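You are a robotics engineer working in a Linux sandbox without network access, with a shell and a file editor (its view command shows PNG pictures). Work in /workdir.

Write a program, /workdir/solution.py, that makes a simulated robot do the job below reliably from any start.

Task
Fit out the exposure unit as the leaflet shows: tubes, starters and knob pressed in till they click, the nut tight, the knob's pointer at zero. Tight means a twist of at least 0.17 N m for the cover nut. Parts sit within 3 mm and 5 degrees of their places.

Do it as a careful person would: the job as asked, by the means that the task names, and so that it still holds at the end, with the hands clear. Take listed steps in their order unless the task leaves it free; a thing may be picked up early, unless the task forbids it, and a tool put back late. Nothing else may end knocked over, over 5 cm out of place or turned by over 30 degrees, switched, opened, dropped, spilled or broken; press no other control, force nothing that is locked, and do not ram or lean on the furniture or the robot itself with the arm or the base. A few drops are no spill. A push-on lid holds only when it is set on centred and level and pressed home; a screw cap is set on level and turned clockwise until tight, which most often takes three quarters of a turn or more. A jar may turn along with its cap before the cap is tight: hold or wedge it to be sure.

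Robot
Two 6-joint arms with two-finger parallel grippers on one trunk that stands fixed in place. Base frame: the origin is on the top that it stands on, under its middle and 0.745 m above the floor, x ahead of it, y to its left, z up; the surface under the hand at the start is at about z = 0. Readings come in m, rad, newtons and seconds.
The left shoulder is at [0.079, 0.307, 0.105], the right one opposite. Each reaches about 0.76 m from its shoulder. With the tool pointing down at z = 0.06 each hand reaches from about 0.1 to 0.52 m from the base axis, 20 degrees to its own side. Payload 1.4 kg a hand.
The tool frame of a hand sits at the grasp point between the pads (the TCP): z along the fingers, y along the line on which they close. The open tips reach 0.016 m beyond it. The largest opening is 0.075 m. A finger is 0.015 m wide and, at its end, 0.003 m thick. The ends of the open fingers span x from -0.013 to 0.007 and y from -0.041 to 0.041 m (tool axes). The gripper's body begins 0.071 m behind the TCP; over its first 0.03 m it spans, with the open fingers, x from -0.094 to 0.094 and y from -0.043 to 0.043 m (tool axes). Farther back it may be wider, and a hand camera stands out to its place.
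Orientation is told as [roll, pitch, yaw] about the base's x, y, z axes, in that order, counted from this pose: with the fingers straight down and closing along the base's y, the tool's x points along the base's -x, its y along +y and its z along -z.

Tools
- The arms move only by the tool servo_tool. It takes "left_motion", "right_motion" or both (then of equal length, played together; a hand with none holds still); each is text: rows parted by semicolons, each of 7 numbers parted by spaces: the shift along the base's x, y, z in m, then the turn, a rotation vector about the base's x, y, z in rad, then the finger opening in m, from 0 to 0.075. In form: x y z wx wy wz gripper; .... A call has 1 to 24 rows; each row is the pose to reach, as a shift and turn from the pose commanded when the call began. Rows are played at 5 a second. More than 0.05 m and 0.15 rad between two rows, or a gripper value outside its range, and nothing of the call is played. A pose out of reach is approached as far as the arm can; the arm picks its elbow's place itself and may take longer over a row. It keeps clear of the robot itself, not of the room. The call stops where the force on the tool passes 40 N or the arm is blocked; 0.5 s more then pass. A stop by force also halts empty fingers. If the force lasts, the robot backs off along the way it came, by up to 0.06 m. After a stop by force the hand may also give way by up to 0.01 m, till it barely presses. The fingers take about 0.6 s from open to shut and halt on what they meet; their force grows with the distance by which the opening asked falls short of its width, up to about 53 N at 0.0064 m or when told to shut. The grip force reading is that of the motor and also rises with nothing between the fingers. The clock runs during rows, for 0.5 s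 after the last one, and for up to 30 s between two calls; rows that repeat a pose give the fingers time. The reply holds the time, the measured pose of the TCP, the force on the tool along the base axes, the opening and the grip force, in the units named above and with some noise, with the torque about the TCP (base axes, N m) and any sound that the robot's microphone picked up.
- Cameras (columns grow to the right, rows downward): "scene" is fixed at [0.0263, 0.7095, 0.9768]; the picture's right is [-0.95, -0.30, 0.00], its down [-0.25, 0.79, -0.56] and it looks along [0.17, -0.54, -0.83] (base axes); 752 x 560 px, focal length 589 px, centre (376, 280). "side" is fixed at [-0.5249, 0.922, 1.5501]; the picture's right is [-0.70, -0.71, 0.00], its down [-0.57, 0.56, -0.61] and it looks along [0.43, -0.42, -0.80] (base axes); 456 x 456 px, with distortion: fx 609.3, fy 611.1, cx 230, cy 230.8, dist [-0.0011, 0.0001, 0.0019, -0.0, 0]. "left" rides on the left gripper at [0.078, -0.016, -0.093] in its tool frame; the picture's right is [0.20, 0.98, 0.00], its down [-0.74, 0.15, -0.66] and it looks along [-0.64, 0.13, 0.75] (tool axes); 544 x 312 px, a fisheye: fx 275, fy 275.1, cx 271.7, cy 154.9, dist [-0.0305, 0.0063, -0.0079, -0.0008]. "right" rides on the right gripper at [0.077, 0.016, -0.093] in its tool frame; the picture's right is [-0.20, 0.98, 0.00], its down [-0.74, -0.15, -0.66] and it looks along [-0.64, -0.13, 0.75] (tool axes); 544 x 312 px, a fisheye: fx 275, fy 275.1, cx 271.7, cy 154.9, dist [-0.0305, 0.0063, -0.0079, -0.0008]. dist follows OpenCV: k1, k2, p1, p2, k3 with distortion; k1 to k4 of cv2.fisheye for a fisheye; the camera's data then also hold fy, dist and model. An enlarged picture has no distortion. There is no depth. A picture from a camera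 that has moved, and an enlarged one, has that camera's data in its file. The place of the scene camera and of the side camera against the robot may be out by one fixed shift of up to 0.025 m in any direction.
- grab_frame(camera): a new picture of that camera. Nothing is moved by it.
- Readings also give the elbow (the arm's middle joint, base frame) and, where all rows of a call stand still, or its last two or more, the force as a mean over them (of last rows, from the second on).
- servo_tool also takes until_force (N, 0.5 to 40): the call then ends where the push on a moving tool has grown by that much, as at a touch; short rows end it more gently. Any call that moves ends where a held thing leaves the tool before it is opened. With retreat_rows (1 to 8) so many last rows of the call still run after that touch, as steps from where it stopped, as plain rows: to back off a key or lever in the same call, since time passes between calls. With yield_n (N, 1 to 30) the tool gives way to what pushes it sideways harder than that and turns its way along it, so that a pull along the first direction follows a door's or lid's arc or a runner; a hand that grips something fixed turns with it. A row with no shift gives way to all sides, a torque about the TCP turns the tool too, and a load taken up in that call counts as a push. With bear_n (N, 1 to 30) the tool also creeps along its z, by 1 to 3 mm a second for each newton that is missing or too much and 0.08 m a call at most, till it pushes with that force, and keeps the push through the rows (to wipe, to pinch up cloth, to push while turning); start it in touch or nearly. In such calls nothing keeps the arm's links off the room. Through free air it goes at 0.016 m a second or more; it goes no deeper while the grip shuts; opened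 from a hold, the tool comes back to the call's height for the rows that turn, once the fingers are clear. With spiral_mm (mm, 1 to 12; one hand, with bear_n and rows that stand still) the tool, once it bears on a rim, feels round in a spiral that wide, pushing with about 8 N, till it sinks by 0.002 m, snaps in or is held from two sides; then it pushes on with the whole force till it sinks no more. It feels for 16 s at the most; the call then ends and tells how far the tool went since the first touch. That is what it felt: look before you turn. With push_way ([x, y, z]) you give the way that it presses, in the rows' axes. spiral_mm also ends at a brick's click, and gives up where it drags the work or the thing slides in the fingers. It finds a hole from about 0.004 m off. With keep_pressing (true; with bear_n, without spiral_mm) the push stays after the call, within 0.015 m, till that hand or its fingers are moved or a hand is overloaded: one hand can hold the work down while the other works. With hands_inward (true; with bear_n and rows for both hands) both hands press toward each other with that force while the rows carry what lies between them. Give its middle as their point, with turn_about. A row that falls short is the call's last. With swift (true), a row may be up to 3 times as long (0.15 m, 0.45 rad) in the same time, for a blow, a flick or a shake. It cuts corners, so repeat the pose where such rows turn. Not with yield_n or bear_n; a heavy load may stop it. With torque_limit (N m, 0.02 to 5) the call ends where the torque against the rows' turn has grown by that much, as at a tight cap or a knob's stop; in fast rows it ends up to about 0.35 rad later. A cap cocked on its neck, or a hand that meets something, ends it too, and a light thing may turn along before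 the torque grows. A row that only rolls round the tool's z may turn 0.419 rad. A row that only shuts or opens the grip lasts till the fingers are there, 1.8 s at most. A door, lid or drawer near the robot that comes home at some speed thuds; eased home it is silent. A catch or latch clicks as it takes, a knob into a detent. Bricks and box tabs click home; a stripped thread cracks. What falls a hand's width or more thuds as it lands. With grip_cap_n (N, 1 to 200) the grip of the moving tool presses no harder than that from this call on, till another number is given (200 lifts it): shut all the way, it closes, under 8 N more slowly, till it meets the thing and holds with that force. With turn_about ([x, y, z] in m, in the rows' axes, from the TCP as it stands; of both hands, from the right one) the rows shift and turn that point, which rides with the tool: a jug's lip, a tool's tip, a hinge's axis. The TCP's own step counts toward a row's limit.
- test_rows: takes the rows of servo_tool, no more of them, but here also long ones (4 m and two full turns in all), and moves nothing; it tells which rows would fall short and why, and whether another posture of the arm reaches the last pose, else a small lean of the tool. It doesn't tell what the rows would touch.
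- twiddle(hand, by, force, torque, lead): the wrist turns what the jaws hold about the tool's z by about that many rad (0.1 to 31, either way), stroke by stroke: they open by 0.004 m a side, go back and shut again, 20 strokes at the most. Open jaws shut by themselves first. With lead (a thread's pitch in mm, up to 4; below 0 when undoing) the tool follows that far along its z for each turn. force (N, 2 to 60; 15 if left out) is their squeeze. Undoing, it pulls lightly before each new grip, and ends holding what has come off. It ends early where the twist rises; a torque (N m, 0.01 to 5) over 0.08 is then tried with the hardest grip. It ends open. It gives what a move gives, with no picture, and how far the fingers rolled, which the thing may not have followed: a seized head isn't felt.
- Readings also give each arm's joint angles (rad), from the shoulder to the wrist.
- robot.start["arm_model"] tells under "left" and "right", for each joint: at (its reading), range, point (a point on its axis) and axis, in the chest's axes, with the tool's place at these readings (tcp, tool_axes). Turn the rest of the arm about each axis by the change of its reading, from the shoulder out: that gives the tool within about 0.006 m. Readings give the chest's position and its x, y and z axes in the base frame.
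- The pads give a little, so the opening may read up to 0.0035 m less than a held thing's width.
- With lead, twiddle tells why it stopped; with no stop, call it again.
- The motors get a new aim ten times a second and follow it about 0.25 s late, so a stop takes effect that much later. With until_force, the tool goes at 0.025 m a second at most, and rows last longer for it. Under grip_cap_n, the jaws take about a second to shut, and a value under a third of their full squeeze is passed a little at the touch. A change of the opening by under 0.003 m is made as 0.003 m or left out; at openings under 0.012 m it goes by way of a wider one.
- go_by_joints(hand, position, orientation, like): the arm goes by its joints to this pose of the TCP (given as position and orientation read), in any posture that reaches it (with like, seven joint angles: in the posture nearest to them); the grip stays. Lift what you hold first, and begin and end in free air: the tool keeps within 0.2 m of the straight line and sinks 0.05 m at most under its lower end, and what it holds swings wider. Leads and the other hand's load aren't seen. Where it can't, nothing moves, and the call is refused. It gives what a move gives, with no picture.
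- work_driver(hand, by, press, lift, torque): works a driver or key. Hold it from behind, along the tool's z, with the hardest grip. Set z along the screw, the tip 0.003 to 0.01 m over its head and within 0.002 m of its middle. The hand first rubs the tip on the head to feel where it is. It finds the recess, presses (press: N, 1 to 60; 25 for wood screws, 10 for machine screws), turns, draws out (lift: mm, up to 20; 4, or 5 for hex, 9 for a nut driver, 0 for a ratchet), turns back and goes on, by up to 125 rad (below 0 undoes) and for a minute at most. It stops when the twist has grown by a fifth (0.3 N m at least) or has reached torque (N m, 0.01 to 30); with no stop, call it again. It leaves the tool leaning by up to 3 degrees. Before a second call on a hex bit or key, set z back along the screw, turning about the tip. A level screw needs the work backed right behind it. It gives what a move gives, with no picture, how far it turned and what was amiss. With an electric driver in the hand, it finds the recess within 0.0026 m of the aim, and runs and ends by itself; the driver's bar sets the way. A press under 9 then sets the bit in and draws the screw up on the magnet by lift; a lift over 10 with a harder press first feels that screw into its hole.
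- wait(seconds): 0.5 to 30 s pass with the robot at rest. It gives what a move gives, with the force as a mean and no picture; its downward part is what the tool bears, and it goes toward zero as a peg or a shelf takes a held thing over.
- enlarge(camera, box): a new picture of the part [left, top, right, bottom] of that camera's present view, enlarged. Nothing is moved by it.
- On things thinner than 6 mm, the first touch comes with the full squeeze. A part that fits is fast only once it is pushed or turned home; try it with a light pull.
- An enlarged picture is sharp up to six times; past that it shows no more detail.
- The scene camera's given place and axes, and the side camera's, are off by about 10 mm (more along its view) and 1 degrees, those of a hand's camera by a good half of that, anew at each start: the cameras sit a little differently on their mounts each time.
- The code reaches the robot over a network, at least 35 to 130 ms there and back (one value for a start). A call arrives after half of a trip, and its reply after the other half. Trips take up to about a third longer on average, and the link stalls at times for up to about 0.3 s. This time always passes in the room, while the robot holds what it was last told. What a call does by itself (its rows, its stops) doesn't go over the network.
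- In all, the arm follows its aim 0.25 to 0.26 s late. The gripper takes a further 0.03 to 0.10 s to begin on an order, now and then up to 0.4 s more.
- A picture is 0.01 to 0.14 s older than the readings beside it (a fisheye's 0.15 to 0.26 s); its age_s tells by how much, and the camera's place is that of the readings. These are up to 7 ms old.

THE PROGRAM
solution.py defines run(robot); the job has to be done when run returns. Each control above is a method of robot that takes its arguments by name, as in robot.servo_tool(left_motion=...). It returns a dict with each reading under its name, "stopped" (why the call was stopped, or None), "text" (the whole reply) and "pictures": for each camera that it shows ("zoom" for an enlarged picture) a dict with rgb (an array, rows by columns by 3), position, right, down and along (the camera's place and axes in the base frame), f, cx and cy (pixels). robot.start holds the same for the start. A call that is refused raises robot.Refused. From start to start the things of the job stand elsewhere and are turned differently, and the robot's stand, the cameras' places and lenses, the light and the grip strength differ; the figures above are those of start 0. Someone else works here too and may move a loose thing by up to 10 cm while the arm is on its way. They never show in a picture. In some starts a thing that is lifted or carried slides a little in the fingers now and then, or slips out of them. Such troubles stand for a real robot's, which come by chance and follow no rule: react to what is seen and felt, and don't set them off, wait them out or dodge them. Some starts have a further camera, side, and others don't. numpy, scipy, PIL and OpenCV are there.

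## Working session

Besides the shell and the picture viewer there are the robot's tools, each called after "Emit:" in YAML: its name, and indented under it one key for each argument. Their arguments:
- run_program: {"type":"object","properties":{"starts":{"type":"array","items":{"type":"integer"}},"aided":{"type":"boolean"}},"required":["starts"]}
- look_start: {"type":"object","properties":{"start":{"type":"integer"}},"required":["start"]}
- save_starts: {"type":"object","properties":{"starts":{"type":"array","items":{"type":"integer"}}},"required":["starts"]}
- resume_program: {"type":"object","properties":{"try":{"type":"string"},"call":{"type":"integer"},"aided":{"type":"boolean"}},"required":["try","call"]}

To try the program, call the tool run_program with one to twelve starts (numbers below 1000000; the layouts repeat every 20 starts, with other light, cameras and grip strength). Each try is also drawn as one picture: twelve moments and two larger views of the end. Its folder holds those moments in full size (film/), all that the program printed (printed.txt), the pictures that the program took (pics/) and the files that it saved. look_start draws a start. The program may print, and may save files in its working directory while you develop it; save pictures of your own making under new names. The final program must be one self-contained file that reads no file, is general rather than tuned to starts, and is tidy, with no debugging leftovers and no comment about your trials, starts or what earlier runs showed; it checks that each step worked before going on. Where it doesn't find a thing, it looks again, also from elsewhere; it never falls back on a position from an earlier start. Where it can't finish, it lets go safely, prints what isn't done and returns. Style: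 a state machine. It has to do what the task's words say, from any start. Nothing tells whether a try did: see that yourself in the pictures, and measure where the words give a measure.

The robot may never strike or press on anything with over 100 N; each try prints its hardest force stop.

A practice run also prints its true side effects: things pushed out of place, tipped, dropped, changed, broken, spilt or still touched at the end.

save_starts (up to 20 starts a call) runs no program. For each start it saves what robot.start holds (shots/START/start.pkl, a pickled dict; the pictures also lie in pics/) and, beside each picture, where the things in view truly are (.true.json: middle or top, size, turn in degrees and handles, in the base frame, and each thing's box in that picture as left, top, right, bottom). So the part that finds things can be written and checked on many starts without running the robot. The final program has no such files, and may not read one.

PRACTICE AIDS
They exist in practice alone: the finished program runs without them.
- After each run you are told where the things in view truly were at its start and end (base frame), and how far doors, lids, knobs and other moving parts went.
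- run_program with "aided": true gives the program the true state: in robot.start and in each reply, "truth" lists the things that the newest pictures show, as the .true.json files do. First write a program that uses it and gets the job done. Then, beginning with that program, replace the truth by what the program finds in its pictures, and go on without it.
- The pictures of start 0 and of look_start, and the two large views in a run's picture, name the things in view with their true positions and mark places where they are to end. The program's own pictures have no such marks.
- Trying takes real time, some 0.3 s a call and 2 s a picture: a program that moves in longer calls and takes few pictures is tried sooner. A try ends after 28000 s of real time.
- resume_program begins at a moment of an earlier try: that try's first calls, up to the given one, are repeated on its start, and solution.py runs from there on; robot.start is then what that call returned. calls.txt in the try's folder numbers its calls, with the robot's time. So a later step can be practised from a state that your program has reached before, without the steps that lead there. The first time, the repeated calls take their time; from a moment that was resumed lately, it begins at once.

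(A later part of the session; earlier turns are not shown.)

Emit:
run_program:
  starts: [0,1,2,3,5,8,10,11,12,13,17,18]
  aided: true

```text
start 0: the program ran to its end; ended at 2663 s after 992 calls; force stops 0; side effects: none; picture: runs/019_start0/film.png
truly, at the start (base frame, m): reflector middle [0.472, -0.3, 0.021], turned -106.0 degrees; timer cover middle [0.39, -0.117, 0.022], turned -90.0 degrees; framed pane middle [0.506, 0.464, 0.018], turned -87.0 degrees; cover nut middle [0.177, -0.223, 0.017], turned 39.0 degrees; timer knob middle [0.198, -0.288, 0.018], turned -22.0 degrees; ultraviolet tube middle [0.166, 0.425, 0.028], turned -90.0 degrees; lamp starter middle [0.289, -0.208, 0.02], turned -168.0 degrees; ultraviolet tube middle [0.202, 0.425, 0.028], turned -90.0 degrees; lamp starter middle [0.245, -0.229, 0.027], turned -90.0 degrees; ultraviolet tube middle [0.238, 0.425, 0.028], turned -90.0 degrees; lamp starter middle [0.248, -0.268, 0.02], turned -114.0 degrees; ultraviolet tube middle [0.274, 0.425, 0.028], turned -90.0 degrees; lamp starter middle [0.233, -0.361, 0.02], turned 162.0 degrees; tube rest middle [0.22, 0.425, 0.018], turned -90.0 degrees; exposure unit job board middle [0.42, 0.1, 0.005], turned -90.0 degrees; exposure unit middle [0.33, 0.1, 0.042], turned -90.0 degrees
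truly, at the end (base frame, m): reflector middle [0.329, 0.142, 0.027], turned -90.0 degrees; timer cover middle [0.33, -0.021, 0.069], turned -90.0 degrees; framed pane middle [0.33, 0.127, 0.064], turned 90.0 degrees; cover nut middle [0.33, -0.022, 0.072], turned 75.0 degrees; timer knob middle [0.274, -0.021, 0.073], turned -91.0 degrees; ultraviolet tube middle [0.263, 0.141, 0.037], turned 90.0 degrees; lamp starter middle [0.354, -0.022, 0.035], turned -156.0 degrees; ultraviolet tube middle [0.301, 0.141, 0.037], turned 90.0 degrees; lamp starter middle [0.261, -0.022, 0.035], turned -152.0 degrees; ultraviolet tube middle [0.359, 0.141, 0.037], turned 90.0 degrees; lamp starter middle [0.399, -0.022, 0.035], turned 173.0 degrees; ultraviolet tube middle [0.397, 0.141, 0.037], turned 90.0 degrees; lamp starter middle [0.306, -0.022, 0.035], turned -172.0 degrees; tube rest middle [0.22, 0.425, 0.018], turned -90.0 degrees; exposure unit middle [0.33, 0.1, 0.042], turned -90.0 degrees
Setback: the pane does not sit in its place.
Setback: no pane was found.
Setback: no pane was found.
Setback: no pane was found.
Setback: no pane was found.
Setback: the unit was not found.
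Setback: the unit was not found.
Setback: the unit was not found.
Setback: the unit was not found.
Setback: no pane was found.
Not fitted: pane (1)
calls 992 t 2662 cpu 552 mem 196

start 1: the program ran to its end; ended at 1613 s after 699 calls; force stops 0; side effects: none; picture: runs/019_start1/film.png
truly, at the start (base frame, m): reflector middle [0.429, -0.336, 0.021], turned -45.0 degrees; timer cover middle [0.39, -0.117, 0.022], turned -90.0 degrees; framed pane middle [0.431, 0.502, 0.018], turned 103.0 degrees; cover nut middle [0.183, -0.128, 0.017], turned 113.0 degrees; timer knob middle [0.194, -0.299, 0.018], turned 32.0 degrees; ultraviolet tube middle [0.166, 0.425, 0.028], turned -90.0 degrees; lamp starter middle [0.241, -0.098, 0.02], turned -138.0 degrees; ultraviolet tube middle [0.202, 0.425, 0.028], turned -90.0 degrees; lamp starter middle [0.228, -0.16, 0.02], turned -176.0 degrees; ultraviolet tube middle [0.238, 0.425, 0.028], turned -90.0 degrees; lamp starter middle [0.262, -0.282, 0.02], turned -164.0 degrees; ultraviolet tube middle [0.274, 0.425, 0.028], turned -90.0 degrees; lamp starter middle [0.232, -0.398, 0.011], turned -100.0 degrees; tube rest middle [0.22, 0.425, 0.018], turned -90.0 degrees; exposure unit middle [0.33, 0.1, 0.042], turned -90.0 degrees; exposure unit job board middle [0.42, 0.1, 0.005], turned -90.0 degrees
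truly, at the end (base frame, m): reflector middle [0.329, 0.142, 0.027], turned 90.0 degrees; timer cover middle [0.329, -0.022, 0.069], turned -90.0 degrees; framed pane middle [0.33, 0.14, 0.065], turned -90.0 degrees; cover nut middle [0.33, -0.022, 0.072], turned 71.0 degrees; timer knob middle [0.273, -0.022, 0.073], turned -88.0 degrees; ultraviolet tube middle [0.263, 0.141, 0.037], turned 90.0 degrees; lamp starter middle [0.261, -0.022, 0.035], turned 176.0 degrees; ultraviolet tube middle [0.359, 0.141, 0.037], turned 90.0 degrees; lamp starter middle [0.354, -0.022, 0.035], turned -115.0 degrees; ultraviolet tube middle [0.397, 0.141, 0.037], turned 90.0 degrees; lamp starter middle [0.306, -0.022, 0.035], turned 166.0 degrees; ultraviolet tube middle [0.301, 0.141, 0.037], turned 90.0 degrees; lamp starter middle [0.399, -0.022, 0.035], turned -169.0 degrees; tube rest middle [0.22, 0.425, 0.018], turned -90.0 degrees; exposure unit middle [0.33, 0.1, 0.042], turned -90.0 degrees; exposure unit job board middle [0.42, 0.1, 0.005], turned -90.0 degrees
The exposure unit is fitted out.
calls 699 t 1613 cpu 240 mem 199

start 2: the program ran to its end; ended at 1725 s after 748 calls; force stops 0; side effects: none; picture: runs/019_start2/film.png
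truly, at the start (base frame, m): reflector middle [0.468, -0.276, 0.021], turned -20.0 degrees; timer cover middle [0.44, -0.067, 0.022], turned -90.0 degrees; framed pane middle [0.541, 0.527, 0.018], turned -58.0 degrees; cover nut middle [0.195, -0.081, 0.017], turned 61.0 degrees; timer knob middle [0.194, -0.234, 0.018], turned 126.0 degrees; ultraviolet tube middle [0.216, 0.475, 0.028], turned -90.0 degrees; lamp starter middle [0.27, -0.079, 0.02], turned -108.0 degrees; ultraviolet tube middle [0.252, 0.475, 0.028], turned -90.0 degrees; lamp starter middle [0.277, -0.17, 0.02], turned -109.0 degrees; ultraviolet tube middle [0.288, 0.475, 0.028], turned -90.0 degrees; lamp starter middle [0.321, -0.233, 0.02], turned -64.0 degrees; ultraviolet tube middle [0.324, 0.475, 0.028], turned -90.0 degrees; lamp starter middle [0.321, -0.407, 0.011], turned -67.0 degrees; tube rest middle [0.27, 0.475, 0.018], turned -90.0 degrees; exposure unit middle [0.38, 0.15, 0.042], turned -90.0 degrees; exposure unit job board middle [0.47, 0.15, 0.005], turned -90.0 degrees
truly, at the end (base frame, m): reflector middle [0.379, 0.19, 0.027], turned 90.0 degrees; timer cover middle [0.379, 0.029, 0.069], turned -90.0 degrees; framed pane middle [0.38, 0.192, 0.065], turned -90.0 degrees; cover nut middle [0.38, 0.028, 0.072], turned 39.0 degrees; timer knob middle [0.323, 0.029, 0.073], turned -90.0 degrees; ultraviolet tube middle [0.313, 0.191, 0.037], turned 90.0 degrees; lamp starter middle [0.356, 0.028, 0.035], turned -167.0 degrees; ultraviolet tube middle [0.447, 0.191, 0.037], turned 90.0 degrees; lamp starter middle [0.311, 0.028, 0.035], turned 24.0 degrees; ultraviolet tube middle [0.409, 0.191, 0.037], turned 90.0 degrees; lamp starter middle [0.404, 0.028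, 0.035], turned -163.0 degrees; ultraviolet tube middle [0.351, 0.191, 0.037], turned 90.0 degrees; lamp starter middle [0.449, 0.028, 0.035], turned -80.0 degrees; tube rest middle [0.269, 0.475, 0.018], turned -90.0 degrees; exposure unit middle [0.38, 0.15, 0.042], turned -90.0 degrees; exposure unit job board middle [0.47, 0.15, 0.005], turned -90.0 degrees
Setback: the starter is not where it was.
The exposure unit is fitted out.
calls 748 t 1725 cpu 304 mem 325

start 3: the program ran to its end; ended at 1591 s after 709 calls; force stops 0; side effects: none; picture: runs/019_start3/film.png
truly, at the start (base frame, m): reflector middle [0.45, -0.155, 0.021], turned -54.0 degrees; timer cover middle [0.44, 0.033, 0.022], turned -90.0 degrees; framed pane middle [0.503, 0.646, 0.018], turned -69.0 degrees; cover nut middle [0.169, -0.039, 0.011], turned 85.0 degrees; timer knob middle [0.24, -0.166, 0.018], turned -173.0 degrees; ultraviolet tube middle [0.216, 0.575, 0.028], turned -90.0 degrees; lamp starter middle [0.274, 0.048, 0.02], turned 152.0 degrees; ultraviolet tube middle [0.252, 0.575, 0.028], turned -90.0 degrees; lamp starter middle [0.295, -0.079, 0.027], turned -90.0 degrees; ultraviolet tube middle [0.288, 0.575, 0.028], turned -90.0 degrees; lamp starter middle [0.295, -0.133, 0.027], turned -90.0 degrees; ultraviolet tube middle [0.324, 0.575, 0.028], turned -90.0 degrees; lamp starter middle [0.285, -0.196, 0.02], turned 49.0 degrees; exposure unit middle [0.38, 0.25, 0.042], turned -90.0 degrees; exposure unit job board middle [0.47, 0.25, 0.005], turned -90.0 degrees; exposure unit leaflet middle [0.651, 0.25, 0.142], turned -90.0 degrees
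truly, at the end (base frame, m): reflector middle [0.38, 0.291, 0.027], turned -90.0 degrees; timer cover middle [0.38, 0.127, 0.069], turned -90.0 degrees; framed pane middle [0.381, 0.292, 0.065], turned -90.0 degrees; cover nut middle [0.381, 0.128, 0.072], turned 141.0 degrees; timer knob middle [0.324, 0.127, 0.073], turned -90.0 degrees; ultraviolet tube middle [0.409, 0.291, 0.037], turned 90.0 degrees; lamp starter middle [0.405, 0.128, 0.035], turned 164.0 degrees; ultraviolet tube middle [0.313, 0.291, 0.037], turned 90.0 degrees; lamp starter middle [0.312, 0.128, 0.035], turned -45.0 degrees; ultraviolet tube middle [0.447, 0.291, 0.037], turned -90.0 degrees; lamp starter middle [0.357, 0.128, 0.035], turned 0.0 degrees; ultraviolet tube middle [0.351, 0.291, 0.037], turned 90.0 degrees; lamp starter middle [0.45, 0.128, 0.035], turned -49.0 degrees; tube rest middle [0.27, 0.575, 0.018], turned -90.0 degrees; exposure unit middle [0.38, 0.25, 0.042], turned -90.0 degrees; exposure unit job board middle [0.47, 0.25, 0.005], turned -90.0 degrees
The exposure unit is fitted out.
calls 709 t 1591 cpu 218 mem 192

start 5: the program ran to its end; ended at 1854 s after 789 calls; force stops 0; side effects: none; picture: runs/019_start5/film.png
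truly, at the start (base frame, m): reflector middle [0.465, -0.142, 0.021], turned -15.0 degrees; timer cover middle [0.44, 0.033, 0.022], turned -90.0 degrees; framed pane middle [0.534, 0.647, 0.018], turned -106.0 degrees; cover nut middle [0.165, -0.05, 0.011], turned 75.0 degrees; timer knob middle [0.235, -0.125, 0.018], turned -160.0 degrees; ultraviolet tube middle [0.216, 0.575, 0.028], turned -90.0 degrees; lamp starter middle [0.256, 0.057, 0.02], turned -159.0 degrees; ultraviolet tube middle [0.252, 0.575, 0.028], turned -90.0 degrees; lamp starter middle [0.297, -0.001, 0.02], turned -59.0 degrees; ultraviolet tube middle [0.288, 0.575, 0.028], turned -90.0 degrees; lamp starter middle [0.307, -0.155, 0.02], turned 14.0 degrees; ultraviolet tube middle [0.324, 0.575, 0.028], turned -90.0 degrees; lamp starter middle [0.28, -0.202, 0.02], turned -108.0 degrees; exposure unit middle [0.38, 0.25, 0.042], turned -90.0 degrees; exposure unit job board middle [0.47, 0.25, 0.005], turned -90.0 degrees; exposure unit leaflet middle [0.651, 0.25, 0.142], turned -90.0 degrees
truly, at the end (base frame, m): reflector middle [0.379, 0.29, 0.027], turned -90.0 degrees; timer cover middle [0.38, 0.127, 0.069], turned -90.0 degrees; framed pane middle [0.38, 0.291, 0.065], turned -90.0 degrees; cover nut middle [0.38, 0.128, 0.072], turned -9.0 degrees; timer knob middle [0.324, 0.127, 0.073], turned -88.0 degrees; ultraviolet tube middle [0.409, 0.291, 0.037], turned 90.0 degrees; lamp starter middle [0.311, 0.128, 0.035], turned -177.0 degrees; ultraviolet tube middle [0.313, 0.291, 0.037], turned 90.0 degrees; lamp starter middle [0.404, 0.128, 0.035], turned 168.0 degrees; ultraviolet tube middle [0.447, 0.291, 0.037], turned 90.0 degrees; ultraviolet tube middle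 [0.351, 0.291, 0.037], turned 90.0 degrees; lamp starter middle [0.356, 0.128, 0.035], turned -117.0 degrees; tube rest middle [0.271, 0.575, 0.018], turned -90.0 degrees; exposure unit middle [0.38, 0.25, 0.042], turned -90.0 degrees; exposure unit job board middle [0.47, 0.25, 0.005], turned -90.0 degrees
Setback: the left arm was stopped: stopped in row 7 (left hand): the held thing left the tool; the commanded pose is now the measured one.
The exposure unit is fitted out.
calls 789 t 1854 cpu 308 mem 324

start 8: the program ran to its end; ended at 1499 s after 665 calls; force stops 0; side effects: none; picture: runs/019_start8/film.png
truly, at the start (base frame, m): reflector middle [0.467, -0.283, 0.021], turned -108.0 degrees; timer cover middle [0.44, -0.067, 0.022], turned -90.0 degrees; framed pane middle [0.544, 0.534, 0.018], turned -121.0 degrees; cover nut middle [0.188, -0.075, 0.017], turned 163.0 degrees; timer knob middle [0.235, -0.225, 0.018], turned -160.0 degrees; ultraviolet tube middle [0.216, 0.475, 0.028], turned -90.0 degrees; lamp starter middle [0.289, -0.071, 0.02], turned 163.0 degrees; ultraviolet tube middle [0.252, 0.475, 0.028], turned -90.0 degrees; lamp starter middle [0.295, -0.179, 0.027], turned -90.0 degrees; ultraviolet tube middle [0.288, 0.475, 0.028], turned -90.0 degrees; lamp starter middle [0.295, -0.233, 0.027], turned -90.0 degrees; ultraviolet tube middle [0.324, 0.475, 0.028], turned -90.0 degrees; lamp starter middle [0.253, -0.292, 0.02], turned -46.0 degrees; tube rest middle [0.27, 0.475, 0.018], turned -90.0 degrees; exposure unit middle [0.38, 0.15, 0.042], turned -90.0 degrees; exposure unit job board middle [0.47, 0.15, 0.005], turned -90.0 degrees
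truly, at the end (base frame, m): reflector middle [0.379, 0.192, 0.027], turned -90.0 degrees; timer cover middle [0.38, 0.029, 0.069], turned -90.0 degrees; framed pane middle [0.38, 0.191, 0.065], turned -90.0 degrees; cover nut middle [0.38, 0.028, 0.072], turned 146.0 degrees; timer knob middle [0.324, 0.029, 0.073], turned -91.0 degrees; ultraviolet tube middle [0.351, 0.191, 0.037], turned 90.0 degrees; lamp starter middle [0.404, 0.028, 0.035], turned -164.0 degrees; ultraviolet tube middle [0.313, 0.191, 0.037], turned 90.0 degrees; lamp starter middle [0.311, 0.028, 0.035], turned 166.0 degrees; ultraviolet tube middle [0.409, 0.191, 0.037], turned 90.0 degrees; lamp starter middle [0.356, 0.028, 0.035], turned 180.0 degrees; ultraviolet tube middle [0.447, 0.191, 0.037], turned 90.0 degrees; lamp starter middle [0.449, 0.028, 0.035], turned -102.0 degrees; tube rest middle [0.27, 0.475, 0.018], turned -90.0 degrees; exposure unit middle [0.38, 0.15, 0.042], turned -90.0 degrees; exposure unit job board middle [0.47, 0.15, 0.005], turned -90.0 degrees
The exposure unit is fitted out.
calls 665 t 1499 cpu 216 mem 190

start 10: the program ran to its end; ended at 1447 s after 643 calls; force stops 0; side effects: none; picture: runs/019_start10/film.png
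truly, at the start (base frame, m): reflector middle [0.491, -0.319, 0.021], turned 90.0 degrees; timer cover middle [0.44, -0.167, 0.022], turned -90.0 degrees; framed pane middle [0.508, 0.469, 0.018], turned -59.0 degrees; cover nut middle [0.227, -0.163, 0.017], turned 156.0 degrees; timer knob middle [0.223, -0.31, 0.018], turned 108.0 degrees; ultraviolet tube middle [0.216, 0.375, 0.028], turned -90.0 degrees; lamp starter middle [0.252, -0.233, 0.02], turned -23.0 degrees; ultraviolet tube middle [0.252, 0.375, 0.028], turned -90.0 degrees; lamp starter middle [0.295, -0.279, 0.027], turned -90.0 degrees; ultraviolet tube middle [0.288, 0.375, 0.028], turned -90.0 degrees; lamp starter middle [0.295, -0.333, 0.027], turned -90.0 degrees; ultraviolet tube middle [0.324, 0.375, 0.028], turned -90.0 degrees; lamp starter middle [0.264, -0.403, 0.02], turned 31.0 degrees; tube rest middle [0.27, 0.375, 0.018], turned -90.0 degrees; exposure unit middle [0.38, 0.05, 0.042], turned -90.0 degrees; exposure unit job board middle [0.47, 0.05, 0.005], turned -90.0 degrees
truly, at the end (base frame, m): reflector middle [0.381, 0.09, 0.027], turned -90.0 degrees; timer cover middle [0.381, -0.071, 0.069], turned -90.0 degrees; framed pane middle [0.381, 0.091, 0.065], turned -90.0 degrees; cover nut middle [0.38, -0.072, 0.072], turned 48.0 degrees; timer knob middle [0.325, -0.071, 0.073], turned -90.0 degrees; ultraviolet tube middle [0.409, 0.091, 0.037], turned 90.0 degrees; lamp starter middle [0.449, -0.072, 0.035], turned 178.0 degrees; ultraviolet tube middle [0.447, 0.091, 0.037], turned 90.0 degrees; lamp starter middle [0.356, -0.072, 0.035], turned -150.0 degrees; ultraviolet tube middle [0.313, 0.091, 0.037], turned 90.0 degrees; lamp starter middle [0.311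, -0.072, 0.035], turned -135.0 degrees; ultraviolet tube middle [0.351, 0.091, 0.037], turned 90.0 degrees; lamp starter middle [0.404, -0.072, 0.035], turned -168.0 degrees; tube rest middle [0.27, 0.375, 0.018], turned -90.0 degrees; exposure unit middle [0.38, 0.05, 0.042], turned -90.0 degrees
The exposure unit is fitted out.
calls 643 t 1447 cpu 216 mem 212

start 11: the program ran to its end; ended at 1719 s after 740 calls; force stops 0; side effects: none; picture: runs/019_start11/film.png
truly, at the start (base frame, m): reflector middle [0.523, -0.155, 0.021], turned 17.0 degrees; timer cover middle [0.44, 0.033, 0.022], turned -90.0 degrees; framed pane middle [0.549, 0.613, 0.018], turned 90.0 degrees; cover nut middle [0.209, -0.027, 0.017], turned 65.0 degrees; timer knob middle [0.235, -0.159, 0.018], turned 100.0 degrees; ultraviolet tube middle [0.216, 0.575, 0.028], turned -90.0 degrees; lamp starter middle [0.266, 0.048, 0.02], turned -16.0 degrees; ultraviolet tube middle [0.252, 0.575, 0.028], turned -90.0 degrees; lamp starter middle [0.339, -0.087, 0.02], turned 0.0 degrees; ultraviolet tube middle [0.288, 0.575, 0.028], turned -90.0 degrees; lamp starter middle [0.295, -0.133, 0.027], turned -90.0 degrees; ultraviolet tube middle [0.324, 0.575, 0.028], turned -90.0 degrees; lamp starter middle [0.329, -0.19, 0.02], turned -154.0 degrees; exposure unit middle [0.38, 0.25, 0.042], turned -90.0 degrees; exposure unit job board middle [0.47, 0.25, 0.005], turned -90.0 degrees; exposure unit leaflet middle [0.651, 0.25, 0.142], turned -90.0 degrees
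truly, at the end (base frame, m): reflector middle [0.38, 0.292, 0.027], turned -90.0 degrees; timer cover middle [0.381, 0.128, 0.069], turned -90.0 degrees; framed pane middle [0.38, 0.291, 0.065], turned 90.0 degrees; cover nut middle [0.38, 0.128, 0.072], turned 142.0 degrees; timer knob middle [0.325, 0.128, 0.073], turned -89.0 degrees; ultraviolet tube middle [0.409, 0.291, 0.037], turned -90.0 degrees; lamp starter middle [0.404, 0.128, 0.035], turned -150.0 degrees; ultraviolet tube middle [0.313, 0.291, 0.037], turned -90.0 degrees; lamp starter middle [0.449, 0.128, 0.035], turned -73.0 degrees; ultraviolet tube middle [0.351, 0.291, 0.037], turned -90.0 degrees; lamp starter middle [0.356, 0.128, 0.035], turned 15.0 degrees; ultraviolet tube middle [0.447, 0.291, 0.037], turned 90.0 degrees; lamp starter middle [0.311, 0.128, 0.035], turned -174.0 degrees; tube rest middle [0.27, 0.575, 0.018], turned -90.0 degrees; exposure unit middle [0.38, 0.25, 0.042], turned -90.0 degrees; exposure unit job board middle [0.47, 0.25, 0.005], turned -90.0 degrees
Setback: row 1 steps farther than a row can; nothing moved.
Setback: row 1 steps farther than a row can; nothing moved.
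The exposure unit is fitted out.
calls 740 t 1719 cpu 266 mem 629

start 12: the program ran to its end; ended at 1753 s after 775 calls; force stops 0; side effects: none; picture: runs/019_start12/film.png
truly, at the start (base frame, m): reflector middle [0.389, -0.3, 0.021], turned -96.0 degrees; timer cover middle [0.39, -0.117, 0.022], turned -90.0 degrees; framed pane middle [0.457, 0.51, 0.018], turned -23.0 degrees; cover nut middle [0.162, -0.219, 0.017], turned 125.0 degrees; timer knob middle [0.139, -0.323, 0.018], turned -9.0 degrees; ultraviolet tube middle [0.166, 0.425, 0.028], turned -90.0 degrees; lamp starter middle [0.211, -0.104, 0.02], turned 73.0 degrees; ultraviolet tube middle [0.202, 0.425, 0.028], turned -90.0 degrees; lamp starter middle [0.219, -0.228, 0.02], turned 55.0 degrees; ultraviolet tube middle [0.238, 0.425, 0.028], turned -90.0 degrees; lamp starter middle [0.245, -0.283, 0.027], turned -90.0 degrees; ultraviolet tube middle [0.274, 0.425, 0.028], turned -90.0 degrees; lamp starter middle [0.202, -0.34, 0.02], turned 173.0 degrees; tube rest middle [0.22, 0.425, 0.018], turned -90.0 degrees; exposure unit middle [0.33, 0.1, 0.042], turned -90.0 degrees; exposure unit job board middle [0.42, 0.1, 0.005], turned -90.0 degrees
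truly, at the end (base frame, m): reflector middle [0.33, 0.142, 0.027], turned -90.0 degrees; timer cover middle [0.329, -0.021, 0.069], turned -90.0 degrees; framed pane middle [0.331, 0.142, 0.065], turned -90.0 degrees; cover nut middle [0.33, -0.022, 0.072], turned -89.0 degrees; timer knob middle [0.273, -0.022, 0.073], turned -90.0 degrees; ultraviolet tube middle [0.263, 0.141, 0.037], turned 90.0 degrees; lamp starter middle [0.354, -0.022, 0.035], turned -162.0 degrees; ultraviolet tube middle [0.301, 0.141, 0.037], turned 90.0 degrees; lamp starter middle [0.306, -0.022, 0.035], turned -178.0 degrees; ultraviolet tube middle [0.397, 0.141, 0.037], turned 90.0 degrees; lamp starter middle [0.261, -0.022, 0.035], turned -45.0 degrees; ultraviolet tube middle [0.359, 0.141, 0.037], turned 90.0 degrees; lamp starter middle [0.399, -0.022, 0.035], turned -136.0 degrees; tube rest middle [0.221, 0.425, 0.018], turned -90.0 degrees; exposure unit middle [0.33, 0.1, 0.042], turned -90.0 degrees; exposure unit job board middle [0.42, 0.1, 0.005], turned -90.0 degrees
Setback: the knob is not where it was.
Setback: the knob is not where it was.
The exposure unit is fitted out.
calls 775 t 1753 cpu 256 mem 200

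start 13: the program ran to its end; ended at 1575 s after 682 calls; force stops 0; side effects: none; picture: runs/019_start13/film.png
truly, at the start (base frame, m): reflector middle [0.485, -0.279, 0.021], turned -179.0 degrees; timer cover middle [0.39, -0.117, 0.022], turned -90.0 degrees; framed pane middle [0.471, 0.472, 0.018], turned -14.0 degrees; cover nut middle [0.155, -0.224, 0.017], turned -178.0 degrees; timer knob middle [0.152, -0.275, 0.018], turned 80.0 degrees; ultraviolet tube middle [0.166, 0.425, 0.028], turned -90.0 degrees; lamp starter middle [0.201, -0.137, 0.02], turned -141.0 degrees; ultraviolet tube middle [0.202, 0.425, 0.028], turned -90.0 degrees; lamp starter middle [0.254, -0.182, 0.02], turned 72.0 degrees; ultraviolet tube middle [0.238, 0.425, 0.028], turned -90.0 degrees; lamp starter middle [0.207, -0.336, 0.02], turned 12.0 degrees; ultraviolet tube middle [0.274, 0.425, 0.028], turned -90.0 degrees; lamp starter middle [0.28, -0.362, 0.02], turned -164.0 degrees; tube rest middle [0.22, 0.425, 0.018], turned -90.0 degrees; exposure unit middle [0.33, 0.1, 0.042], turned -90.0 degrees; exposure unit job board middle [0.42, 0.1, 0.005], turned -90.0 degrees
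truly, at the end (base frame, m): reflector middle [0.33, 0.142, 0.027], turned -90.0 degrees; timer cover middle [0.33, -0.022, 0.069], turned -90.0 degrees; framed pane middle [0.331, 0.14, 0.065], turned -90.0 degrees; cover nut middle [0.33, -0.022, 0.072], turned -41.0 degrees; timer knob middle [0.274, -0.022, 0.073], turned -91.0 degrees; ultraviolet tube middle [0.301, 0.141, 0.037], turned 90.0 degrees; lamp starter middle [0.306, -0.022, 0.035], turned 172.0 degrees; ultraviolet tube middle [0.359, 0.141, 0.037], turned 90.0 degrees; lamp starter middle [0.261, -0.022, 0.035], turned -171.0 degrees; ultraviolet tube middle [0.397, 0.141, 0.037], turned 90.0 degrees; lamp starter middle [0.399, -0.022, 0.035], turned 176.0 degrees; ultraviolet tube middle [0.263, 0.141, 0.037], turned 90.0 degrees; lamp starter middle [0.354, -0.022, 0.035], turned 174.0 degrees; tube rest middle [0.22, 0.425, 0.018], turned -90.0 degrees; exposure unit middle [0.33, 0.1, 0.042], turned -90.0 degrees; exposure unit job board middle [0.42, 0.1, 0.005], turned -90.0 degrees
The exposure unit is fitted out.
calls 682 t 1574 cpu 250 mem 200

start 17: the program ran to its end; ended at 2073 s after 815 calls; force stops 0; side effects: none; picture: runs/019_start17/film.png
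truly, at the start (base frame, m): reflector middle [0.485, -0.187, 0.021], turned 145.0 degrees; timer cover middle [0.44, 0.033, 0.022], turned -90.0 degrees; framed pane middle [0.462, 0.586, 0.018], turned -90.0 degrees; cover nut middle [0.195, -0.09, 0.017], turned 92.0 degrees; timer knob middle [0.241, -0.135, 0.018], turned -67.0 degrees; ultraviolet tube middle [0.216, 0.575, 0.028], turned -90.0 degrees; lamp starter middle [0.298, -0.038, 0.02], turned -143.0 degrees; ultraviolet tube middle [0.252, 0.575, 0.028], turned -90.0 degrees; lamp starter middle [0.295, -0.079, 0.027], turned -90.0 degrees; ultraviolet tube middle [0.288, 0.575, 0.028], turned -90.0 degrees; lamp starter middle [0.311, -0.149, 0.02], turned 44.0 degrees; ultraviolet tube middle [0.324, 0.575, 0.028], turned -90.0 degrees; lamp starter middle [0.323, -0.19, 0.02], turned -5.0 degrees; exposure unit middle [0.38, 0.25, 0.042], turned -90.0 degrees; exposure unit job board middle [0.47, 0.25, 0.005], turned -90.0 degrees; exposure unit leaflet middle [0.651, 0.25, 0.142], turned -90.0 degrees
truly, at the end (base frame, m): reflector middle [0.38, 0.292, 0.027], turned 90.0 degrees; timer cover middle [0.38, 0.128, 0.069], turned -90.0 degrees; framed pane middle [0.381, 0.292, 0.065], turned -90.0 degrees; cover nut middle [0.38, 0.128, 0.072], turned 123.0 degrees; timer knob middle [0.324, 0.129, 0.073], turned -91.0 degrees; ultraviolet tube middle [0.351, 0.291, 0.037], turned -90.0 degrees; lamp starter middle [0.356, 0.128, 0.035], turned -10.0 degrees; ultraviolet tube middle [0.409, 0.291, 0.037], turned -90.0 degrees; lamp starter middle [0.311, 0.128, 0.035], turned -45.0 degrees; ultraviolet tube middle [0.313, 0.291, 0.037], turned 90.0 degrees; lamp starter middle [0.404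, 0.128, 0.035], turned -78.0 degrees; ultraviolet tube middle [0.447, 0.291, 0.037], turned 90.0 degrees; lamp starter middle [0.449, 0.128, 0.035], turned -91.0 degrees; tube rest middle [0.27, 0.575, 0.018], turned -90.0 degrees; exposure unit middle [0.38, 0.25, 0.042], turned -90.0 degrees; exposure unit job board middle [0.47, 0.25, 0.005], turned -90.0 degrees
Setback: the timer cover is not where it was.
Setback: no timer cover was found.
Setback: no timer cover was found.
The exposure unit is fitted out.
calls 815 t 2073 cpu 411 mem 328

start 18: the program ran to its end; ended at 3927 s after 1448 calls; force stops 0; side effects: none; picture: runs/019_start18/film.png
truly, at the start (base frame, m): reflector middle [0.431, -0.345, 0.021], turned -64.0 degrees; timer cover middle [0.39, -0.117, 0.022], turned -90.0 degrees; framed pane middle [0.412, 0.436, 0.018], turned -90.0 degrees; cover nut middle [0.147, -0.224, 0.017], turned -165.0 degrees; timer knob middle [0.185, -0.275, 0.018], turned -160.0 degrees; ultraviolet tube middle [0.166, 0.425, 0.028], turned -90.0 degrees; lamp starter middle [0.204, -0.152, 0.02], turned 138.0 degrees; ultraviolet tube middle [0.202, 0.425, 0.028], turned -90.0 degrees; lamp starter middle [0.267, -0.174, 0.02], turned -3.0 degrees; ultraviolet tube middle [0.238, 0.425, 0.028], turned -90.0 degrees; lamp starter middle [0.274, -0.252, 0.02], turned -122.0 degrees; ultraviolet tube middle [0.274, 0.425, 0.028], turned -90.0 degrees; lamp starter middle [0.264, -0.326, 0.02], turned 85.0 degrees; tube rest middle [0.22, 0.425, 0.018], turned -90.0 degrees; exposure unit middle [0.33, 0.1, 0.042], turned -90.0 degrees; exposure unit job board middle [0.42, 0.1, 0.005], turned -90.0 degrees
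truly, at the end (base frame, m): reflector middle [0.329, 0.143, 0.027], turned 90.0 degrees; timer cover middle [0.331, -0.021, 0.069], turned -90.0 degrees; framed pane middle [0.33, 0.142, 0.065], turned 90.0 degrees; cover nut middle [0.331, -0.022, 0.072], turned 18.0 degrees; timer knob middle [0.275, -0.021, 0.073], turned -92.0 degrees; ultraviolet tube middle [0.36, 0.141, 0.037], turned -90.0 degrees; lamp starter middle [0.307, -0.022, 0.035], turned -180.0 degrees; ultraviolet tube middle [0.302, 0.141, 0.037], turned 90.0 degrees; lamp starter middle [0.4, -0.022, 0.035], turned -179.0 degrees; ultraviolet tube middle [0.398, 0.141, 0.037], turned 90.0 degrees; lamp starter middle [0.262, -0.022, 0.035], turned -164.0 degrees; ultraviolet tube middle [0.264, 0.141, 0.037], turned 90.0 degrees; lamp starter middle [0.355, -0.022, 0.035], turned -161.0 degrees; tube rest middle [0.219, 0.425, 0.018], turned -90.0 degrees; exposure unit middle [0.331, 0.1, 0.042], turned -90.0 degrees; exposure unit job board middle [0.42, 0.1, 0.005], turned -90.0 degrees
Setback: the right arm was stopped: stopped in row 9 (right hand): the held thing left the tool; the commanded pose is now the measured one.
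Setback: the right arm was stopped: stopped in row 5 (right hand): the held thing left the tool; the commanded pose is now the measured one.
Setback: the nut does not get tight.
Setback: the nut does not get tight.
Setback: the nut does not get tight.
Setback: the nut does not get tight.
The exposure unit is fitted out.
calls 1448 t 3927 cpu 299 mem 197
```

```bash
cd /workdir; ls; wc -l src/*; ls runs | tail -30; cat build.sh
```

```text
M.pkl
build.sh
calib_unit.py
calib_unit2.py
calib_views.pkl
ck.py
devlib.py
dv.py
ed.py
err1.py
err2.py
err3.py
exp1.py
exp2.py
exp3.py
exp4.py
exp5.py
expA.py
expB.py
expC.py
expD.py
expE.py
expF.py
expG.py
expH.py
expcommon.py
gs.py
mont.py
pics
rp.py
runs
shots
solution.py
src
stairs.pkl
start0
t1.py
t10.py
t11.py
t12.py
t15.py
t2.py
t3.py
t4.py
t5.py
t6.py
t7.py
t8.py
t9.py
ta.py
tg.py
tk.py
tp.py
tr.py
tubes.py
    98 src/a_base.py
   358 src/b_vision.py
   180 src/c_models.py
    77 src/d_linkage.py
    43 src/dev.py
   157 src/devtail.py
   293 src/e_arm.py
   199 src/f_plan.py
   142 src/f_search.py
   456 src/g_skills.py
   220 src/h_job.py
    36 src/kin.py
  2259 total
014_start30
014_start31
014_start35
014_start36
014_start37
014_start38
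015_start45
015_start48
015_start49
015_start50
015_start51
015_start53
015_start54
015_start56
015_start57
015_start58
017_start0
018_start0
019_start0
019_start1
019_start10
019_start11
019_start12
019_start13
019_start17
019_start18
019_start2
019_start3
019_start5
019_start8
#!/bin/sh
cd /workdir; : > solution.py
for f in src/[a-z]_*.py; do cat $f >> solution.py; printf '\n\n' >> solution.py; done
[ -n "$1" ] && cat src/devtail.py "$@" >> solution.py
python3 -c "compile(open('/workdir/solution.py').read(),'s','exec')" && wc -l solution.py
```

```bash
cd /workdir; cat src/h_job.py
```

```text
# ---------------------------------------------------------------- the job

SWEEP = [(-0.13, -0.27), (-0.11, -0.47), (0.12, -0.41), (0.05, -0.23), (-0.11, 0.33), (0.13, 0.38), (-0.18, 0.0)]
WIDER = [(x, y) for y in np.arange(-0.55, 0.56, 0.22) for x in (-0.25, -0.04, 0.15)]


class Job(Hands):
    """The state machine. Each state is a method that gives the next one."""

    def __init__(self, robot):
        super().__init__(robot)
        self.part = self.move = self.arm = self.lost = None
        self.setbacks, self.rounds, self.ready = [], 0, False

    def run(self, state):
        while state:
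            try:
                state = state()
            except (Trouble, self.robot.Refused) as trouble:
                print(f"Setback: {trouble}.")
                self.setbacks.append(self.next_kind())
                state = self.recover if self.setbacks.count(self.next_kind()) < 14 else None
        undone = [f"{kind.name} ({len(self.free_seats(kind))})" for kind in KINDS if self.free_seats(kind)]
        print("Not fitted: " + ", ".join(undone) if undone else "The exposure unit is fitted out.")

    def next_kind(self):
        return next((kind for kind in KINDS if self.free_seats(kind)), None)

    def free_seats(self, kind):
        return [seat for seat in kind.seats if not any(part.seat is seat for part in self.parts)]

    def set_up(self):
        """Finds the unit, and from it how the arms and their cameras truly stand."""
        for arm in self.arms:
            arm.go(arm.parked)
            self.see_fingers(arm)
        for y in (0.15, -0.1, 0.4):
            for arm in self.arms:
                arm.base = pose((-0.35, -y, TABLE))
            arm = self.look_at((0, 0, 0.03), 0.27)
            fit = arm and find_unit(arm.photo(), UNIT)
            if fit:
                for each in self.arms:
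                    each.base = inv(pose(fit.T[:3, 3] * (1, 1, 0), yaw=yaw_of(fit.T))) @ each.base
                self.calibrate(arm)
                self.calibrate(self.other(arm))
                self.ready = True
                return self.survey
        raise Trouble("the unit was not found")

    def survey(self):
        """Looks for the missing parts: where one was lost or where parts are laid out, then at what caught the eye,
        then all over the table."""
        lost, visited = self.lost, []
        wanted = [self.next_kind()] if self.rounds else KINDS
        agenda = [(0, None, place) for place in ([lost.T[:2, 3]] if lost else SWEEP)] + [(2, None, place) for place in WIDER]
        while agenda and any(kind in wanted for kind in self.missing()):
            fellows = [lost] if lost else [part for part in self.parts if part.kind in self.missing()]
            anchor = np.mean([part.T[:2, 3] for part in fellows or self.parts[:1]] or [(0, 0)], axis=0)
            agenda.sort(key=lambda entry: entry[0] + (entry[0] == 2) * norm(entry[2] - anchor))
            _, kind, place = agenda.pop(0)
            again = sum(norm(np.subtract(place, earlier)) < 0.04 for earlier in visited)
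            if kind and (again > 1 or kind not in self.missing() or self.known(kind, place)):
                continue
            visited.append(place)
            arm = self.look_at((*place, 0.01), 0.25 if kind and kind.mark else 0.3, roll=CHANCE.uniform(-1.5, 1.5) if again or self.setbacks else None)
            if arm:
                levels = (0, 0.025, 0.05) if lost and norm(place) < 0.25 else (0,)
                agenda += [(1, *lead) for lead in self.scan(arm, levels, sure=0.6 if kind and again else 0.78)]
        return self.choose

    def choose(self):
        """Takes up the next step of the leaflet, with the part of its kind that is easiest to fit."""
        kind, plans, self.part = self.next_kind(), [], None
        self.rounds += 1
        if kind is None or self.rounds > 70:
            return self.finish
        loose = [part for part in self.parts if part.kind is kind and part.seat is None]
        inside = [part for part in loose if within_unit(part.T)]
        for part in sorted(inside or loose, key=lambda part: -part.T[2, 2]):
            seats = [seat for seat in self.free_seats(kind) if kind.lies_in(part.T, seat)] or self.free_seats(kind)
            move = Move(self, part, seats, min(self.setbacks.count(kind), 2))
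            plans.append((move.cost, move, part))
            if move.cost < 4:
                break
        if not plans:
            raise Trouble(f"no {kind.name} was found")
        cost, self.move, self.part = min(plans, key=cheapness)
        self.arm = self.move.arm
        if kind is NUT and NUT.lies_in(self.part.T, NUT.seats[0]):
            return self.tighten
        if not np.isfinite(cost):
            raise Trouble(f"no way was found to grip the {kind.name}")
        return self.fetch

    def fetch(self):
        part, move = self.part, self.move
        found_again = self.lost and norm(part.T[:3, 3] - self.lost.T[:3, 3]) < 0.008
        self.grasp(part, move, trusting=found_again and part.witness is self.arm)
        self.heard.clear()
        if move.seat is not None and part.kind.clicks and part.kind.lies_in(part.T, move.seat):
            return self.press
        self.arm.bear()
        self.arm.slide(move.backed_off(self.arm.tool, 0.9))
        self.check_hold(self.arm, move)
        return self.shift if move.seat is None else self.seat

    def shift(self):
        """Puts the part where it can be gripped better."""
        self.put_down(self.arm, self.move.end)
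        return self.choose

    def seat(self):
        kind = self.part.kind
        for attempt in range(2 if kind is TUBE else 4):
            height = self.insert(self.move, 3 * attempt)
            if height < kind.home:
                return self.press if kind.clicks else self.release
            self.arm.relax()
            self.arm.slide(raised(self.arm.tool, kind.lift - height), 0.04)
        raise Trouble(f"the {kind.name} does not go in")

    def press(self):
        self.press_home(self.arm)
        if self.last_catch() != "click" and not self.holds_fast(self.arm):
            raise Trouble(f"the {self.part.kind.name} did not click")
        return self.release

    def release(self):
        self.let_go(self.arm)
        if self.last_catch() == "pop":
            return self.choose
        return {NUT: self.tighten, KNOB: self.dial}.get(self.part.kind, self.check)

    def tighten(self):
        """Screws the nut down stroke by stroke until it is tight."""
        self.arm, tools = self.turning_arc(self.part, NUT.seats[0])
        self.come_round(self.arm, self.part, tools[0])
        for _ in range(10 * 72 // (len(tools) - 1)):
            if self.run_down(self.arm, tools) and self.pull_tight(self.arm, tools):
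                self.let_go(self.arm)
                return self.check
        raise Trouble("the nut does not get tight")

    def dial(self):
        """Turns the knob until its pointer is at zero."""
        arm, knob, seat = self.arm, self.part, KNOB.seats[0]
        for _ in range(8):
            angle = self.see_pointer(arm, knob)
            if abs(angle) < 2 * DEG:
                return self.check
            arm, tools = self.turning_arc(knob, seat)
            self.arm, tool, turn = arm, tools[len(tools) // 2], np.clip(-1.1 * angle, -0.04 * len(tools), 0.04 * len(tools))
            self.come_round(arm, knob, tool)
            self.pinch(arm, KNOB, KNOB.widths[0], LIGHT)
            about = pose(seat[:3, 3])
            turns = [about @ pose(yaw=a) @ inv(about) @ arm.tool for a in np.linspace(0, turn, 2 + int(abs(turn) / 0.08))[1:]]
            arm.follow(arm.links_for(np.array(turns)), free=False)
            self.let_go(arm)
            knob.T = knob.T @ pose(yaw=turn)
        raise Trouble("the knob's pointer does not come to zero")

    def check(self):
        """Makes sure by eye that the part sits in its seat."""
        part, kind = self.part, self.part.kind
        seat = NUT.seats[0] if kind is NUT else self.move.seat
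        if not self.sits(self.arm, part, seat):
            raise Trouble(f"the {kind.name} does not sit in its place")
        part.seat, self.lost = seat, None
        return self.inspect if len(kind.seats) > 1 and not self.free_seats(kind) else self.choose

    def inspect(self):
        """Looks over the other parts of a set once the last one is in."""
        kind = self.part.kind
        self.look_at(np.mean(kind.seats, 0)[:3, 3], 0.2 + kind.radius / 2, [self.arm])
        for part in [part for part in self.parts if part.kind is kind and part is not self.part]:
            if not self.sits(self.arm, part, part.seat):
                self.part, part.seat = part, None
                raise Trouble(f"a {kind.name} has left its place")
        return self.choose

    def recover(self):
        """Frees the hands, and looks anew for the part that gave trouble."""
        arm = self.arm
        if arm and arm.held and arm.width > 0.002 and self.last_catch() != "click":
            self.put_away(arm, self.move.start)
        elif arm and arm.opening < WIDE:
            self.let_go(arm)
        if self.setbacks.count(self.next_kind()) > 9:
            return self.finish
        if self.part in self.parts and self.part.seat is None:
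            self.parts.remove(self.part)
            self.lost = self.part
        return self.take_bearings if self.ready else self.set_up

    def take_bearings(self):
        """Makes sure where the unit stands; if it has been moved, the world frame goes with it."""
        arm = self.look_at((0, 0, 0.03), 0.27, roll=CHANCE.uniform(-1, 1))
        if arm and not self.see_unit(arm, arm.photo()):
            fit = find_unit(arm.photo(), SHELL)
            if not fit:
                raise Trouble("the unit was not found")
            back = inv(pose(fit.T[:3, 3] * (1, 1, 0), yaw=yaw_of(fit.T)))
            self.board = back @ self.board
            for part in self.parts:
                part.T = back @ part.T if part.seat is None else part.T
            for each in self.arms:
                each.base = back @ each.base
                each.allow_for_drift(0.003)
            self.see_unit(arm, arm.photo())
        return self.survey

    def finish(self):
        for arm in self.arms:
            self.travel(arm, arm.parked)


def run(robot):
    job = Job(robot)
    job.run(job.set_up)
```

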